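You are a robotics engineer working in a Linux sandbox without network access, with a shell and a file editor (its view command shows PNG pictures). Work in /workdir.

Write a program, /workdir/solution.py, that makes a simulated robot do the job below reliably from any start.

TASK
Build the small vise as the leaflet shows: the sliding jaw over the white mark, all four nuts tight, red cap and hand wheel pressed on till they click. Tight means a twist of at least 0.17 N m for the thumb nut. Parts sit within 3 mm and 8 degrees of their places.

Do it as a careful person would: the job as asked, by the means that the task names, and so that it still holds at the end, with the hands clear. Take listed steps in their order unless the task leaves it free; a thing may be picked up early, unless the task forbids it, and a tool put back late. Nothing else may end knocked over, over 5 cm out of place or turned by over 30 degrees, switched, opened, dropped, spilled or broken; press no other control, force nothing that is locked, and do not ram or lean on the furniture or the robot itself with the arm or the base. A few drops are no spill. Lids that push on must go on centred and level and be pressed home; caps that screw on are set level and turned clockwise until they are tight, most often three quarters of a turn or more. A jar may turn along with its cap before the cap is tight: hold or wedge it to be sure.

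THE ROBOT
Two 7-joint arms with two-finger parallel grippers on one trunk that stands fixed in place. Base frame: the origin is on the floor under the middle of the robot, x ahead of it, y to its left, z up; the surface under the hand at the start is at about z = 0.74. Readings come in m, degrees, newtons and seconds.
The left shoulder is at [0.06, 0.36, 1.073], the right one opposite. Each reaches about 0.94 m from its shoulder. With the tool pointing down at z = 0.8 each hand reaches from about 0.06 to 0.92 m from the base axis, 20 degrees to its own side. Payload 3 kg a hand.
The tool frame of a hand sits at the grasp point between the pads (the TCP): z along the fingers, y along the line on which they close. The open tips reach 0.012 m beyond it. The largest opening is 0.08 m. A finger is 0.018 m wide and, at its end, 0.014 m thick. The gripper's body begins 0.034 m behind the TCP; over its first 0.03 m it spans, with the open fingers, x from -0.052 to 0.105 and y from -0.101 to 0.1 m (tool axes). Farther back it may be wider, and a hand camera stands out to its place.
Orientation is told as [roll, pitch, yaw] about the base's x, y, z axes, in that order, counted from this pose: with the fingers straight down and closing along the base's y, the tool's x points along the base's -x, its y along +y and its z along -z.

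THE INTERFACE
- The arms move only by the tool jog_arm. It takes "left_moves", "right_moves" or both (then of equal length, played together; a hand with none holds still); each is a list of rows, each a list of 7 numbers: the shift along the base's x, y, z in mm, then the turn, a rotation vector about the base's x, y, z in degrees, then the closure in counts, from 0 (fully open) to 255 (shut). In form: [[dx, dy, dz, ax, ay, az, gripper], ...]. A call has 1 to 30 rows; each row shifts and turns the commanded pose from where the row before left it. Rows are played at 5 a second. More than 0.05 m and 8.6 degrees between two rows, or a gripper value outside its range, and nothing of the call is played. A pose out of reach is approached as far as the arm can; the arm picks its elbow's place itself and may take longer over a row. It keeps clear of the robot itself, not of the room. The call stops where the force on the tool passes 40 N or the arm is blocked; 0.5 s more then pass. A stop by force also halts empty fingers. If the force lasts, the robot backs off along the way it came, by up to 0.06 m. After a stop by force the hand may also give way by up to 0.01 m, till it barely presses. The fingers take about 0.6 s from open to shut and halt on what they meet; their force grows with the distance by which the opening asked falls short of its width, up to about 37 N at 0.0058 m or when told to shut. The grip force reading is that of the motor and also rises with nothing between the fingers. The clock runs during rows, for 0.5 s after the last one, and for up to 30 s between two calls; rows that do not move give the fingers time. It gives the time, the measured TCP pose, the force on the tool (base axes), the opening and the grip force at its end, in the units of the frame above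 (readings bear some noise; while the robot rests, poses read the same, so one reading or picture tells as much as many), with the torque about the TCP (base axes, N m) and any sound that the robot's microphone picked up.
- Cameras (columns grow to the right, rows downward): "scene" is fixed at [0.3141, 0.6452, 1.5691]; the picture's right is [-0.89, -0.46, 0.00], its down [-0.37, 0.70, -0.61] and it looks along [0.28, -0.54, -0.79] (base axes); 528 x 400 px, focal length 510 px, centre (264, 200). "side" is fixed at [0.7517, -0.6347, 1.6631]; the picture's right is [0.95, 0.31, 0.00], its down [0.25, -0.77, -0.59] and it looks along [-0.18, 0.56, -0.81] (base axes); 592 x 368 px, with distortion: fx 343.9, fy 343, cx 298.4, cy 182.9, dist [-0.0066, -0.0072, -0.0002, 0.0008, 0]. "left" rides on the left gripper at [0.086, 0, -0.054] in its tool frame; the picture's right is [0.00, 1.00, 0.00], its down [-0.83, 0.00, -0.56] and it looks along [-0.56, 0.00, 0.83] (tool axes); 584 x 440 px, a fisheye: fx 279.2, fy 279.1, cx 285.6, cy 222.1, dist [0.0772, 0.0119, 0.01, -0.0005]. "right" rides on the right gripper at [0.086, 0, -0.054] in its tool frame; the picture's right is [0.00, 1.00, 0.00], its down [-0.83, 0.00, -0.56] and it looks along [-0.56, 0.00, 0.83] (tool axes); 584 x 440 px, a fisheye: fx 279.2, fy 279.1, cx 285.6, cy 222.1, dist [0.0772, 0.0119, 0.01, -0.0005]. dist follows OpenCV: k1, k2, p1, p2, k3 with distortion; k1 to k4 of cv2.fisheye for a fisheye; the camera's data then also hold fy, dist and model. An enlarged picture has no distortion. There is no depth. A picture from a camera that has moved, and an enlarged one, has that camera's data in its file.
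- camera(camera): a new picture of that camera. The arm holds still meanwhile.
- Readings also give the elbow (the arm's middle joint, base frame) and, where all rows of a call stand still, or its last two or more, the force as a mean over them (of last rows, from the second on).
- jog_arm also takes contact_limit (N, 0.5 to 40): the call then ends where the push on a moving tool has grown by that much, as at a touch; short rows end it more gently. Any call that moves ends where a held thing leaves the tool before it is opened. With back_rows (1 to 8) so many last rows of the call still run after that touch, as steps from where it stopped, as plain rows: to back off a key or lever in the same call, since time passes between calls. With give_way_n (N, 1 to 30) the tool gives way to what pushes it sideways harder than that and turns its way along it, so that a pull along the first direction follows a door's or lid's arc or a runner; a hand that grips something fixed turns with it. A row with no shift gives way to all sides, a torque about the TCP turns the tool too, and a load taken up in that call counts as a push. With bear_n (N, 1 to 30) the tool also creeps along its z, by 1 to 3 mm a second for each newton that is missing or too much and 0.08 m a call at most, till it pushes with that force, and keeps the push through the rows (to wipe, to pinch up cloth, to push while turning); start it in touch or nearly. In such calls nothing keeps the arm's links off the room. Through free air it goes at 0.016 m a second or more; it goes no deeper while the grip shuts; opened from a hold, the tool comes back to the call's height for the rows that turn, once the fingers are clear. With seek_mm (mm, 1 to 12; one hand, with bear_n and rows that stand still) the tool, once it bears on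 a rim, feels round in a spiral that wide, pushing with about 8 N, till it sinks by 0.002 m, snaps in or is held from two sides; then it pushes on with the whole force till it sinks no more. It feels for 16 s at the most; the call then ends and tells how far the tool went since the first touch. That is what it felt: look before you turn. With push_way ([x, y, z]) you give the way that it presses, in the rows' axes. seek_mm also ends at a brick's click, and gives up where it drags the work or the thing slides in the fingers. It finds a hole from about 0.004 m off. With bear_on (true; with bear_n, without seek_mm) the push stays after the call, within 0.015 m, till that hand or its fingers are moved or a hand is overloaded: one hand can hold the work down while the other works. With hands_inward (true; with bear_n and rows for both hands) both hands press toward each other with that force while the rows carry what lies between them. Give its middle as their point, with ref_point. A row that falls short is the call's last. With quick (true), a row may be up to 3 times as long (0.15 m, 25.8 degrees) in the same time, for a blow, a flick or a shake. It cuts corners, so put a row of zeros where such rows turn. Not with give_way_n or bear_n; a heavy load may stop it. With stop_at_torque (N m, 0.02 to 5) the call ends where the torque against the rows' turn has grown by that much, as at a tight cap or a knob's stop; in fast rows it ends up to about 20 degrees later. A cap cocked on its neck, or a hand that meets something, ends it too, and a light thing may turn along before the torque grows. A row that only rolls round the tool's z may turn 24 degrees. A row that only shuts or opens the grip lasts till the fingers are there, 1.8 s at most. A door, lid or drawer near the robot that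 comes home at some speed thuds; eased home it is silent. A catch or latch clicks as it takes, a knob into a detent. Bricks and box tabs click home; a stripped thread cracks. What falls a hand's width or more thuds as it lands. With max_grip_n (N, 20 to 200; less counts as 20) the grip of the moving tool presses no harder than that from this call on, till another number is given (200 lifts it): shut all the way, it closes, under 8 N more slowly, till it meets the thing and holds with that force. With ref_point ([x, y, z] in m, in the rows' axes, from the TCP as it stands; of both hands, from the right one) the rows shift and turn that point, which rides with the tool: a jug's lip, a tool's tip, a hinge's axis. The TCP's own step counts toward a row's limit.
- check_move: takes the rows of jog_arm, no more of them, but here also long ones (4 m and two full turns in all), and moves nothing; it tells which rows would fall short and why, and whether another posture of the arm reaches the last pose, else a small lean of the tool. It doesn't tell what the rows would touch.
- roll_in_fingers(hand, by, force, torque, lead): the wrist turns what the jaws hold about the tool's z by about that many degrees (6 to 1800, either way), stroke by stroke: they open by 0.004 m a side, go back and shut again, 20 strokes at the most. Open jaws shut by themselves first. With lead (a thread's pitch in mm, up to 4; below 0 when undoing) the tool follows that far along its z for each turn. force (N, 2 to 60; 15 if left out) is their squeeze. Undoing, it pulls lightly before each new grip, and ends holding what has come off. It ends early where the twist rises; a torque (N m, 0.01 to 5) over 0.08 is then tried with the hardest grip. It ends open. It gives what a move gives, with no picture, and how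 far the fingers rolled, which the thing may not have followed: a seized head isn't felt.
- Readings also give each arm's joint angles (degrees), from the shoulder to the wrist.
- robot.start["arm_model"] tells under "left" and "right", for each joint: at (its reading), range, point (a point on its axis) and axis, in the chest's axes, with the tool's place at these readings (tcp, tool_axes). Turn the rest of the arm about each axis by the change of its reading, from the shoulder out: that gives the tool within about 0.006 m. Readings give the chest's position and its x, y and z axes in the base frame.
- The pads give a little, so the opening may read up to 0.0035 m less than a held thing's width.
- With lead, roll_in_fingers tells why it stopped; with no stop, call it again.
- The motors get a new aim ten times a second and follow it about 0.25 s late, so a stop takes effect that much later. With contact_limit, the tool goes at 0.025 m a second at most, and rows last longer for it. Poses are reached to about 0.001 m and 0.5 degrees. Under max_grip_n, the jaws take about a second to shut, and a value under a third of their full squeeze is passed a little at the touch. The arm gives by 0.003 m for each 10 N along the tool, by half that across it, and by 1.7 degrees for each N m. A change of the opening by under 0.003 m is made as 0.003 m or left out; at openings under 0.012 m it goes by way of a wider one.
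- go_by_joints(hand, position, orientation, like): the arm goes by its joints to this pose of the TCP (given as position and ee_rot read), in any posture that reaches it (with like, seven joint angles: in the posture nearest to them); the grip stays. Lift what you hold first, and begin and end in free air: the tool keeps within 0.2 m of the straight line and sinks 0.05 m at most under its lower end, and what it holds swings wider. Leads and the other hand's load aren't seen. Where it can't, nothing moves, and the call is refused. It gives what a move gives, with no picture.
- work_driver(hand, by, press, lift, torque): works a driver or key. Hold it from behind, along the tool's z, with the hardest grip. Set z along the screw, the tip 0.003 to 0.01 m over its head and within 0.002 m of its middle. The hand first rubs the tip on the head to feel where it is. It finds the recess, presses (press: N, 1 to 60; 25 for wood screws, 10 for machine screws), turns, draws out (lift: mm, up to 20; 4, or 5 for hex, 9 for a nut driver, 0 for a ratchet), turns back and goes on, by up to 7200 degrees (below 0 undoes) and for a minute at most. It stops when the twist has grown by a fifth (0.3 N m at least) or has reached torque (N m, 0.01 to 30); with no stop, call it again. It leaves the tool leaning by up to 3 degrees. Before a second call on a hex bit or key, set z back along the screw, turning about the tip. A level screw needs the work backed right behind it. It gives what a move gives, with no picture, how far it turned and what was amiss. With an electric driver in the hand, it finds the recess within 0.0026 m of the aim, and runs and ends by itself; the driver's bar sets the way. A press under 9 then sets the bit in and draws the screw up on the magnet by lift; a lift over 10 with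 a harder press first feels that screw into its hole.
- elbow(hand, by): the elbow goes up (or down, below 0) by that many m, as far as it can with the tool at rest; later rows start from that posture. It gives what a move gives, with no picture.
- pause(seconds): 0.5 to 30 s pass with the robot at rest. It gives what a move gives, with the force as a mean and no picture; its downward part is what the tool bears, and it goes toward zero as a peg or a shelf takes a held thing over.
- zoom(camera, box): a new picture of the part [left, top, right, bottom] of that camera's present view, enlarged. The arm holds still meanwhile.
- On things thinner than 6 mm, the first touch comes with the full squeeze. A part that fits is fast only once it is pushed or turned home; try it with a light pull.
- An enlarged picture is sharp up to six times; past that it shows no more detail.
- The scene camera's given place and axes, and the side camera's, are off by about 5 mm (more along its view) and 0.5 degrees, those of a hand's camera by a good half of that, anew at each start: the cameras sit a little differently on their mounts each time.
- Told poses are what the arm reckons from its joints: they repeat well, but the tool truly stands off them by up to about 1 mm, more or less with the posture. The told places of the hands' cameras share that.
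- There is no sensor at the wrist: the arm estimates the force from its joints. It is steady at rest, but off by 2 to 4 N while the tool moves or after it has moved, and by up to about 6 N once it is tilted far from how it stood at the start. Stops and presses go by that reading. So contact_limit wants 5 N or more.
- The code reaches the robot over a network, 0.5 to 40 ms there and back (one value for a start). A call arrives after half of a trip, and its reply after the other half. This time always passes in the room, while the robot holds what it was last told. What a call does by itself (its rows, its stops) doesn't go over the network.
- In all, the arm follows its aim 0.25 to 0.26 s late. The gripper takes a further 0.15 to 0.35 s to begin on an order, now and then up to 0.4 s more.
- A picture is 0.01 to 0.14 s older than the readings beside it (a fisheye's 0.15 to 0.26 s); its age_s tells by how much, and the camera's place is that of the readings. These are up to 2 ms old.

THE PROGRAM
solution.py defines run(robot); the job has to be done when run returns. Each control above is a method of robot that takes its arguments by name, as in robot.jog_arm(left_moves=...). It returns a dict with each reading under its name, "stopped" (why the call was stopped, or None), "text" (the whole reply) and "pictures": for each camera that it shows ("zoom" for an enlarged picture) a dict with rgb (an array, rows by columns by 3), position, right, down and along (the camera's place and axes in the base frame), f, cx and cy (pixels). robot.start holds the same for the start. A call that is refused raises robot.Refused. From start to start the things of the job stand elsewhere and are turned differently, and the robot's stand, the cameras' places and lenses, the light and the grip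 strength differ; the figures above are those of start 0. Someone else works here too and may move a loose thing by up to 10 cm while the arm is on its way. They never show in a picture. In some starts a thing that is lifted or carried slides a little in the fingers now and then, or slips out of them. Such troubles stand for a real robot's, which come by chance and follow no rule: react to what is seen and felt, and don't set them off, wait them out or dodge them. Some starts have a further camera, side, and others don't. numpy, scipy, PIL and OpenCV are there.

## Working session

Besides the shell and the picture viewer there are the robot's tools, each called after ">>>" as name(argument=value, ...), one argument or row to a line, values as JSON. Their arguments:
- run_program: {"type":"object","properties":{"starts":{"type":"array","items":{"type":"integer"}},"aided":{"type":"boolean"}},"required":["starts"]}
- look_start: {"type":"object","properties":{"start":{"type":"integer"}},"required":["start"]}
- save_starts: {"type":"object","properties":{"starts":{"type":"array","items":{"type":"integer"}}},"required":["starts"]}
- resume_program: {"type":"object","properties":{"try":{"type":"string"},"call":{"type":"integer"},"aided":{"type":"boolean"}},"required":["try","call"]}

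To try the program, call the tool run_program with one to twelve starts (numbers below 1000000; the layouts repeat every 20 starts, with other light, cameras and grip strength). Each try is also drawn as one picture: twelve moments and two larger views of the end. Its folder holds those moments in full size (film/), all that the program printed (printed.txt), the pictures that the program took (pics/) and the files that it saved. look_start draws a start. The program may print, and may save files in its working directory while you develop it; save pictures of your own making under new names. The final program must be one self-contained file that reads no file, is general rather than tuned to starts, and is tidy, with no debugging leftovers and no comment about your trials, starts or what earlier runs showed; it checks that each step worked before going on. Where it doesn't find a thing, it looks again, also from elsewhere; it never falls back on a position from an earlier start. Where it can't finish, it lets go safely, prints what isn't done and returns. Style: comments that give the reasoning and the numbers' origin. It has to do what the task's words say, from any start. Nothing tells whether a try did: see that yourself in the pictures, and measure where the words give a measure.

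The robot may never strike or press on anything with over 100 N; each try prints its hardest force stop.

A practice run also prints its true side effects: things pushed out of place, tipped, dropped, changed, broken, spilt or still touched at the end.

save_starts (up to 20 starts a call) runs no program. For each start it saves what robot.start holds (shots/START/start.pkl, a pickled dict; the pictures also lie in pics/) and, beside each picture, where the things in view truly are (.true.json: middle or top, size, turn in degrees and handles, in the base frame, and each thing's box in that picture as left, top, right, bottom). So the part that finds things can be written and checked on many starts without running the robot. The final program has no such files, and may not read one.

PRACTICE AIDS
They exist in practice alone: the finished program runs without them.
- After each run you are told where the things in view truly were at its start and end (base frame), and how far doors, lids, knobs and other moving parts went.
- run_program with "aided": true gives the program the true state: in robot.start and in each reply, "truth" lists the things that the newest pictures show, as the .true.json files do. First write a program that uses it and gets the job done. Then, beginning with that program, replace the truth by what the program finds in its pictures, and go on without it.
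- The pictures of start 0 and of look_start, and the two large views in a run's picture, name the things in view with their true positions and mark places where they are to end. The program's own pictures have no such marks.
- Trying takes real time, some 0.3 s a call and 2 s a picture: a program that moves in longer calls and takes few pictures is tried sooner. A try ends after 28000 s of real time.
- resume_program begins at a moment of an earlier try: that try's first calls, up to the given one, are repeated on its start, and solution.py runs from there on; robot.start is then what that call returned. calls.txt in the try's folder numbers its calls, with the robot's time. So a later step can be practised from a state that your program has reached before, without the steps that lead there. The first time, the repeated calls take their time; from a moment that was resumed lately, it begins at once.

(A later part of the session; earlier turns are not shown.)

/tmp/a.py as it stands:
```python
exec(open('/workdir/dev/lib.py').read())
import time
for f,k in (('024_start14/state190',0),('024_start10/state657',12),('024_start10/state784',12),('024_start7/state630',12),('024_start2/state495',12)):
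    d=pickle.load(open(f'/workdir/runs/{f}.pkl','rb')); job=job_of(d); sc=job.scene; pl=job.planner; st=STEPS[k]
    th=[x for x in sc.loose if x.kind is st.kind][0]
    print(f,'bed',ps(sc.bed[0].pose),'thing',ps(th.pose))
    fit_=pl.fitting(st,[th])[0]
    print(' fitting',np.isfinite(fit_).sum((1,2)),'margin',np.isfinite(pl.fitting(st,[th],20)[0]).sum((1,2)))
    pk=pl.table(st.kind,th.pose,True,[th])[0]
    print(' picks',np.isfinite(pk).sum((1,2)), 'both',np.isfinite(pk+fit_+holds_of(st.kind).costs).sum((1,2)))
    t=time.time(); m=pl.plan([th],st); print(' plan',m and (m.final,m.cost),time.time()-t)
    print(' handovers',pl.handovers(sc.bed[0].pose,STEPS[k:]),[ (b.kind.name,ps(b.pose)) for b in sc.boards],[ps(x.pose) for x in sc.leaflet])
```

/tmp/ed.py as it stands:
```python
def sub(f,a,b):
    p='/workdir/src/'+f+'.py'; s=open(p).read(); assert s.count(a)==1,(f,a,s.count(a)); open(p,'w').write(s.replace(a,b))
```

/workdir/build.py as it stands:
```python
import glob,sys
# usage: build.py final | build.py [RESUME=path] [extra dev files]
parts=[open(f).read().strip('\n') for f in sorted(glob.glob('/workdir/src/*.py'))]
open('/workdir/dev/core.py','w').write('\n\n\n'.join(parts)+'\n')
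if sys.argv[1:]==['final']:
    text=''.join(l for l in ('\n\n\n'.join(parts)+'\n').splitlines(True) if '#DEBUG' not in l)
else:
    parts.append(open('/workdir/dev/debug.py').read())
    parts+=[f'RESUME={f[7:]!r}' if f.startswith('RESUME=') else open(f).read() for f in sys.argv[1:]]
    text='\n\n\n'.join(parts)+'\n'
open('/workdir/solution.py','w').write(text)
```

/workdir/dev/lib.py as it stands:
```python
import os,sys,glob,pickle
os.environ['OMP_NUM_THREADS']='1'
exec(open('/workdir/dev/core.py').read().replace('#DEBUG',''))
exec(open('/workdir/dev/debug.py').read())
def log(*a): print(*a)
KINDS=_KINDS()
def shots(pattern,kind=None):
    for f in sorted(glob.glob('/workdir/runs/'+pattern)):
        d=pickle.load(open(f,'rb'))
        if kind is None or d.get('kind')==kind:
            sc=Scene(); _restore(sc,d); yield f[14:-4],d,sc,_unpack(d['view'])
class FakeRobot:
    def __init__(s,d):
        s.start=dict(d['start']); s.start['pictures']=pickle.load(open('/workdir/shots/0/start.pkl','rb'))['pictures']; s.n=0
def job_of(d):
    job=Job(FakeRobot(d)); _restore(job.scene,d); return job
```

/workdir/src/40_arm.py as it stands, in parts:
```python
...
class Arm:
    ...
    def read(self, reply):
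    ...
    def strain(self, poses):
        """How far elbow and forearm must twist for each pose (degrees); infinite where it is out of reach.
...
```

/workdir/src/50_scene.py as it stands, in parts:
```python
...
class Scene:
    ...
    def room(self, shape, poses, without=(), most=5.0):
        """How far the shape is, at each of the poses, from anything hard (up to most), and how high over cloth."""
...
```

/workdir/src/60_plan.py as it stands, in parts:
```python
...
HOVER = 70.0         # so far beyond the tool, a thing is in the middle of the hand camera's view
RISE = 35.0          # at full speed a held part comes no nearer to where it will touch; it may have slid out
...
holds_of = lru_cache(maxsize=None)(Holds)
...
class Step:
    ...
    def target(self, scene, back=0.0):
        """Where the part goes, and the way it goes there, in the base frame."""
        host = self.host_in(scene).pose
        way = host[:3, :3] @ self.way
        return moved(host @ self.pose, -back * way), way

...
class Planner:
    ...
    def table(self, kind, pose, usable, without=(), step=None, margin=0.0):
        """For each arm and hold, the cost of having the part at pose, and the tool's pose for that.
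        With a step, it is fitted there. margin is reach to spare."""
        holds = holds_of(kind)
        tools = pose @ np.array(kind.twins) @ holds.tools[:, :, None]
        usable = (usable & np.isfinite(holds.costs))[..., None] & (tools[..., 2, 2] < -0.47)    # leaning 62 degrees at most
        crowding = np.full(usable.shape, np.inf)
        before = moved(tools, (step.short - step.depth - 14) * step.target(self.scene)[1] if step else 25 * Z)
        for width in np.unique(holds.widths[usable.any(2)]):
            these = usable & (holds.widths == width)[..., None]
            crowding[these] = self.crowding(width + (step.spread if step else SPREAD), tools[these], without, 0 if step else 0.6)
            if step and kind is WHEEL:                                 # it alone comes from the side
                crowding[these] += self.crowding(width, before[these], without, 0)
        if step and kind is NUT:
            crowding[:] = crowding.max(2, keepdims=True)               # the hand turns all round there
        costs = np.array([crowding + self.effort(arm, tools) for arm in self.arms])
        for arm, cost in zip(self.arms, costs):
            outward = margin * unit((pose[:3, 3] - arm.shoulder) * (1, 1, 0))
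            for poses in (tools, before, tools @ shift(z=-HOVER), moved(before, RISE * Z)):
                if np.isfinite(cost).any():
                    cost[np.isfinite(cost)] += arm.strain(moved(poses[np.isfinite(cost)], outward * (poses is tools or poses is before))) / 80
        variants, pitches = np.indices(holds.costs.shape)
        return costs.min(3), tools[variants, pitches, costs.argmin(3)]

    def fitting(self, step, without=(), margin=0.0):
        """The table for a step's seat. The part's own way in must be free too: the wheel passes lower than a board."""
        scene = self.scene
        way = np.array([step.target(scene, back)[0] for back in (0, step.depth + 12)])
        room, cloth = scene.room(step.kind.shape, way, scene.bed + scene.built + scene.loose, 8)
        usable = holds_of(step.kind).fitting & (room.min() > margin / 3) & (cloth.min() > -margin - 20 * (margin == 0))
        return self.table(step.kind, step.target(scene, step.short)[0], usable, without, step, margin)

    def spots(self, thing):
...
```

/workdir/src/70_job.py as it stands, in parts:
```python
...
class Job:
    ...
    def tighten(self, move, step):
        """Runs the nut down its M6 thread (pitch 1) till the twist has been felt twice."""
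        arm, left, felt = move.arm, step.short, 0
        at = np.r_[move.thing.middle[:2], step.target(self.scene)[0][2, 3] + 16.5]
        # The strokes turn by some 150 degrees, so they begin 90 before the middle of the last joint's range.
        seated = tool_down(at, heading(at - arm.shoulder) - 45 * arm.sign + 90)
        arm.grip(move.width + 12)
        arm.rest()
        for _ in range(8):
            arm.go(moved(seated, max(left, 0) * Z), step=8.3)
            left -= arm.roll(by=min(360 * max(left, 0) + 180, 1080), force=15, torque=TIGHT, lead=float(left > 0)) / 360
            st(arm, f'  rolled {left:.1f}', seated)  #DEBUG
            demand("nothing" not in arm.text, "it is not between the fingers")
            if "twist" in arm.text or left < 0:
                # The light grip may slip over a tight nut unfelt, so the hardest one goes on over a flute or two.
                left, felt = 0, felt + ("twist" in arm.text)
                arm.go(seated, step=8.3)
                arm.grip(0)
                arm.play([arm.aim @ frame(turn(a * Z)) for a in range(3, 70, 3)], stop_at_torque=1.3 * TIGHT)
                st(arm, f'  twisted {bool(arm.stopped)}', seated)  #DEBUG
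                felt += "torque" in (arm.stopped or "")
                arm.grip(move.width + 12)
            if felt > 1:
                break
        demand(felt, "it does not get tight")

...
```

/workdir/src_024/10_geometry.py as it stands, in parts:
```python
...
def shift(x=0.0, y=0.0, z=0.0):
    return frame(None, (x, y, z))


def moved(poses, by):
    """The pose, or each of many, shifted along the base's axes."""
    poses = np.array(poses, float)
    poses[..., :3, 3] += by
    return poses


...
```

```bash
cd /workdir && cat > /tmp/e2.py <<'E'
exec(open('/tmp/ed.py').read())
sub('70_job','"torque" in (arm.stopped or "")','"torque" in str(arm.stopped)')
sub('60_plan','''        room, cloth = scene.room(step.kind.shape, way, scene.bed + scene.built + scene.loose, 8)
        usable = holds_of(step.kind).fitting & (room.min() > margin / 3) & (cloth.min() > -margin - 20 * (margin == 0))
        return self.table(step.kind, step.target(scene, step.short)[0], usable, without, step, margin)
''','''        free = scene.room(step.kind.shape, way, scene.bed + scene.built + scene.loose, 8)[0].min() > margin / 3
        return self.table(step.kind, step.target(scene, step.short)[0], holds_of(step.kind).fitting & free, without, step, margin)
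''')
sub('60_plan','''            for poses in (tools, before, tools @ shift(z=-HOVER), moved(before, RISE * Z)):
                if np.isfinite(cost).any():
                    cost[np.isfinite(cost)] += arm.strain(moved(poses[np.isfinite(cost)], outward * (poses is tools or poses is before))) / 80
''','''            for poses in (moved(tools, outward), moved(before, outward), tools @ shift(z=-HOVER), moved(before, RISE * Z)):
                if np.isfinite(cost).any():
                    cost[np.isfinite(cost)] += arm.strain(poses[np.isfinite(cost)]) / 80
''')
E
python /tmp/e2.py && python build.py && sed -i 's/^    th=/    [setattr(b,"pose",flat(b.pose)) for b in sc.boards]\n    th=/' /tmp/a.py && OMP_NUM_THREADS=1 python /tmp/a.py | grep -v "^024" | cut -c1-60; cat dev/c11.py; sed -n 1,40p dev/data.py
```

```text
 fitting [53 59] margin [47 59]
 picks [64  0] both [30  0]
 plan (True, np.float64(5.696529908935337)) 0.37394857406616
 handovers inf [('fittings board', '[ 667.26 -295.9   740.  
 fitting [0 0] margin [0 0]
 picks [ 10 166] both [0 0]
 plan None 0.3411128520965576
 handovers inf [('jaw board', '[479.79 314.82 740.  ] r[ -0.
 fitting [0 0] margin [0 0]
 picks [48 54] both [0 0]
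 plan None 0.6602704524993896
 handovers inf [('jaw board', '[479.79 314.82 740.  ] r[ -0.
 fitting [0 0] margin [0 0]
 picks [  0 160] both [0 0]
 plan None 0.2948791980743408
 handovers inf [('fittings board', '[ 579.74 -429.77  740.  
 fitting [0 8] margin [0 6]
 picks [  0 160] both [0 8]
 plan (True, np.float64(4.224088693650933)) 0.26829910278320
 handovers 0.0 [('fittings board', '[ 584.55 -279.38  740.  
from data import *
import time
for s in map(int,sys.argv[1:]):
    sc,arms=scene_of(s); pl=Planner(sc,arms); t0=time.time(); out=[]
    h=pl.handovers(sc.bed[0].pose,STEPS); m=pl.drag(STEPS)
    if m:
        new=m.put@inv(m.hold); out.append(f"h{h:.1f} drag {m.arm.side[0]} {new[:2,3]-sc.bed[0].pose[:2,3]} {yaw_of(new@inv(sc.bed[0].pose)):.0f} c{m.cost:.1f}"); sc.move_vise(new)
    else: out.append(f'h{h:.1f}')
    out.append(f'{time.time()-t0:.0f}s')
    for st in STEPS:
        txt=st.kind.name[:4]
        for k in range(5):
            t1=time.time(); m=pl.plan([x for x in sc.loose if x.kind is st.kind],st)
            if m is None:
                x=[x for x in sc.loose if x.kind is st.kind][0]; m=pl.grab(x)
                if m is None: txt+=' NONE'; break
                txt+=f' GRAB{m.arm.side[0]}{m.cost:.0f}w{m.width:.0f}[{time.time()-t1:.0f}s]'; x.pose=m.put@inv(m.hold); r=settled(x.kind,x.pose,sc.level(x.middle),50); x.pose=unspun(x.kind,x.pose if r is None else r); continue
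            txt+=f" {m.arm.side[0]}{m.cost:.0f}"+(f"[{time.time()-t1:.0f}s]" if time.time()-t1>4 else '')
            if m.final: break
            p=m.put@inv(m.hold); p=unspun(st.kind,p)
            up=min(st.kind.ups,key=lambda u:min(angle((p@w)[:3,:3]@u,Z) for w in st.kind.twins)); w=min(st.kind.twins,key=lambda w:angle((p@w)[:3,:3]@up,Z)); p=p@w
            mid=place(p,st.kind.shape.middle); txt+=f"({angle(m.pick[:3,2],-Z):.0f}>{angle(m.put[:3,2],-Z):.0f} t{angle(p[:3,:3]@up,Z):.0f})"
            m.thing.pose=st.kind.resting(up,yaw_of(p[:3,:3]@swing(up,Z).T),np.r_[mid[:2],sc.level(mid)])
        x=m.thing if m else [x for x in sc.loose if x.kind is st.kind][0]
        sc.loose.remove(x); x.pose=st.target(sc)[0]; sc.built.append(x); out.append(txt)
    print(s,f'{time.time()-t0:.0f}s',' | '.join(out),flush=True)
import pickle,sys,os
sys.path.insert(0,'/workdir/dev')
from core import *
exec(open('/workdir/dev/debug.py').read())
def folder(s): return f'/workdir/runs/{16 if s<10 else 17:03d}_start{s}'
AB={'blue vise bed':'bed','vise spindle':'spindle','bronze saddle':'saddle','fixed jaw':'fixed jaw','sliding jaw':'sliding jaw','spindle keep':'keep','copper jaw face':'face','thumb nut':'nut','retaining cap':'cap','hand wheel':'wheel','fittings board':'fittings board','jaw board':'jaw board','vise leaflet':'leaflet','blue work t-shirt':'shirt','yellow polishing cloth':'cloth'}
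def load(s,ks=(0,1,2)):
    d=pickle.load(open(folder(s)+'/survey.pkl','rb')); cams={}
    for side,c in zip(('left','right'),d['cal']):
        view=View(dict(rgb=c['rgb'],f=c['f'],cx=c['centre'][0]+.5,cy=c['centre'][1]+.5),CAMERA,None,c['gap'],None); lines=finger_edges(c['gap'])
        if c['share']<.6:
            fits=[fit(lines,p,[view],reach=2,slack=(4,4,4,.5,.5,.5),pivot=view.pose) for p in search(lines,[shift(*a) for a in grid(*[np.arange(-9,10,3.)]*3)],[view],grid(*[(-1,0,1)]*3),1.2,count=5)]
            c['camera']=inv(max(fits,key=lambda f:f[1])[0])@CAMERA
        cams[side]=c['camera'],c['rgb'][-90:-20,100:-100].mean((0,1))
    views=[]
    for v in d['views']:
        if v['k'] in ks:
            w=View(v,v['tool']@cams[v['side']][0],v['tool'],v['gap'],cams[v['side']][1]); w.key=(v['side'],v['k']); views.append(w)
    truth=[]
    for t in d['truth'].values():
        c=1000*np.array(t['centre'])
        if t['name'] in AB and not any(AB[t['name']]==u['kind'] and norm(u['c']-c)<5 for u in truth): truth.append(dict(t,kind=AB[t['name']],c=c))
    return views,truth,d['start']
def true_pose(t):
    if 'yaw' not in t: return None
    k=t['kind']; c=t['c']; R=turn(t['yaw']*Z)
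    if k=='spindle':
        h=turn((t['yaw']+90)*Z)@X; return frame(np.c_[np.cross(Z,h),Z,h],c)@shift(z=57.7)
    if t['tilt']>2: return None
    off={'bed':(0,0,39.5),'fixed jaw':(5,0,15),'sliding jaw':(3,0,15),'keep':(0,0,7),'saddle':(0,0,33),'face':(6,0,12),'nut':(0,0,7.5),'cap':(0,0,7),'fittings board':(0,0,8),'jaw board':(0,0,14.5)}.get(k)
    if off is None: return None
    return frame(R@turn(180*Z*(k=='sliding jaw')),c)@shift(*-np.array(off))
class FakeRobot:
    def __init__(s,start): s.start=dict(start,pictures=pickle.load(open('/workdir/shots/0/start.pkl','rb'))['pictures'])
def scene_of(s):
    d=pickle.load(open(f'/workdir/pics/scene{s}.pkl','rb')); sc=Scene(); sc.chart=Chart.__new__(Chart); sc.chart.top=d['top']; sc.heights=d['heights']
    K={k.name:k for k in PARTS+[BED,JAW_BOARD,FITTINGS_BOARD]}
    for k in('bed','loose','boards','cradles','leaflet'):
        setattr(sc,k,[Thing(K[n].shape,p,K[n]) if n in K else Thing(cradle_shape() if k=='cradles' else leaflet_shape(),p) for n,p in d[k]])
    r=FakeRobot(d['start']); return sc,[Arm(r,'left'),Arm(r,'right')]
```

```bash
cd /workdir/dev && sed -i 's/pl.grab(x)/pl.grab(x,st)/' c11.py && sed -i 's/^    r=FakeRobot(d\[.start.\]); return sc/    for b in sc.boards: b.pose=flat(b.pose)\n&/' data.py && export OMP_NUM_THREADS=1 && (timeout 560 python c11.py $(seq 0 2 19) > /tmp/c11a.txt 2>&1 & timeout 560 python c11.py $(seq 1 2 19) > /tmp/c11b.txt 2>&1; wait); cat /tmp/c11a.txt /tmp/c11b.txt | sort -n | sed 's/([0-9]*>[0-9]* t[0-9]*)/*/g'
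```

```text
0 18s hinf drag l [-50. -25.] 0 c1.6 | 9s | spin l4 | fixe l2 | keep r1 | nut r1 | nut r1 | nut r1 | nut r12* r7 | sadd l2 | slid l1 | cap r1 | face r1 | face l4 | whee r2
1 14s h0.0 | 6s | spin l9 | fixe l1 | keep l1 | nut r1 | nut r1 | nut GRABl2w26[2s] r7 | nut GRABl2w26[1s] r4 | sadd l1 | slid l0 | cap r1 | face l1 | face l4 | whee r1
2 13s h0.0 | 4s | spin l7 | fixe l1 | keep r3 | nut r1 | nut r1 | nut l11 | nut r10* r1 | sadd l1 | slid l1 | cap r3 | face l1 | face l4 | whee r5
3 11s h1.0 | 4s | spin l6 | fixe l3 | keep r2 | nut r1 | nut r2 | nut r1 | nut r1 | sadd l2 | slid r2 | cap r1 | face l3 | face l4* r3 | whee r1
4 19s hinf drag l [ 0. 25.] 0 c1.2 | 3s | spin l7 | fixe l1 | keep r9 | nut r1 | nut r1 | nut r5[8s]* r1 | nut l17* r6 | sadd l1 | slid l1 | cap r1 | face l1 | face l5 | whee r1
5 39s h0.0 | 5s | spin l5 | fixe l1 | keep l1 | nut r1 | nut l3 | nut l22[11s]* r11[5s]* r5 | nut l26[7s]* r11[5s]* r5 | sadd l1 | slid l4 | cap r3 | face l1 | face l4 | whee r2
6 20s h0.0 | 5s | spin r5 | fixe l2 | keep r5 | nut r1 | nut r6 | nut r3* r1 | nut r22* r9* r4 | sadd l2 | slid l1 | cap r1 | face l2 | face l5 | whee r1
7 21s hinf drag r [-50. -50.] -0 c1.7 | 9s | spin l9 | fixe r4 | keep l1 | nut r1 | nut r1 | nut r17 | nut r25[4s]* r12* l6 | sadd r1 | slid l1 | cap r1 | face r1 | face l5 | whee r2
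8 25s hinf drag r [-25.   0.] -0 c1.2 | 3s | spin r4 | fixe r6 | keep r3 | nut r1 | nut r2 | nut r27[7s]* r13[5s]* r5 | nut GRABr3w26[1s] r8* r1 | sadd l1 | slid l1 | cap r1 | face l2 | face l18* l5 | whee r3
9 21s h0.0 | 5s | spin r4 | fixe l4 | keep l2 | nut r1 | nut r1 | nut r21 | nut r34[5s]* r12[4s]* r6 | sadd r1 | slid l1 | cap r1 | face l1 | face l14* r4 | whee r1
10 23s hinf drag l [-75.   0.] 0 c1.8 | 4s | spin l5 | fixe l1 | keep GRABl9w33[1s] r1 | nut r1 | nut r2 | nut r6* r1 | nut r24[6s]* r10* l5 | sadd l1 | slid l1 | cap r1 | face l1 | face l4 | whee r3
11 11s h0.0 | 5s | spin l6 | fixe l5 | keep l1 | nut r1 | nut r1 | nut r1 | nut r3 | sadd l1 | slid l2 | cap l3 | face l1 | face l4 | whee r1
12 18s h0.0 | 5s | spin l7 | fixe l1 | keep l2 | nut r1 | nut r1 | nut r8[5s]* r1 | nut r9* r1 | sadd r1 | slid l3 | cap r2 | face l1 | face l4 | whee r1
13 17s h0.0 | 5s | spin l7 | fixe r9 | keep l1 | nut r1 | nut r1 | nut r7* l5 | nut GRABr3w26[1s] r4* r1 | sadd l1 | slid l1 | cap r1 | face l2 | face l8 | whee r1
14 20s hinf drag r [-75. -25.] -0 c1.8 | 14s | spin l5 | fixe l1 | keep r1 | nut r1 | nut r1 | nut r1 | nut r1 | sadd l1 | slid l0 | cap r1 | face l6 | face l5 | whee r5
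15 23s h1.0 | 4s | spin l5 | fixe l1 | keep l1 | nut r1 | nut r4 | nut r12[4s]* r6 | nut r28[5s]* r15* l8 | sadd l1 | slid l1 | cap r0 | face l1 | face l5* l4 | whee r9
16 19s h1.0 | 5s | spin l4 | fixe r3 | keep r1 | nut r1 | nut r1 | nut r12[6s]* r6 | nut r12* l8 | sadd l2 | slid r1 | cap r1 | face r2 | face l5 | whee r2
17 18s h0.0 | 5s | spin l5 | fixe l5 | keep r3 | nut r1 | nut r1 | nut r1 | nut l10 | sadd l1 | slid l2 | cap r15[5s]* l12* r1 | face l1 | face l4 | whee r2
18 21s h0.0 | 5s | spin l5 | fixe l1 | keep l2 | nut r1 | nut r2 | nut r6[6s]* l1 | nut r8* l1 | sadd l1 | slid l1 | cap r11* l0 | face l1 | face l5 | whee r1
19 14s h0.0 | 5s | spin l5 | fixe l1 | keep l2 | nut r1 | nut r1 | nut r3 | nut r9* r1 | sadd l1 | slid l1 | cap r1 | face l1 | face l4 | whee r1
```

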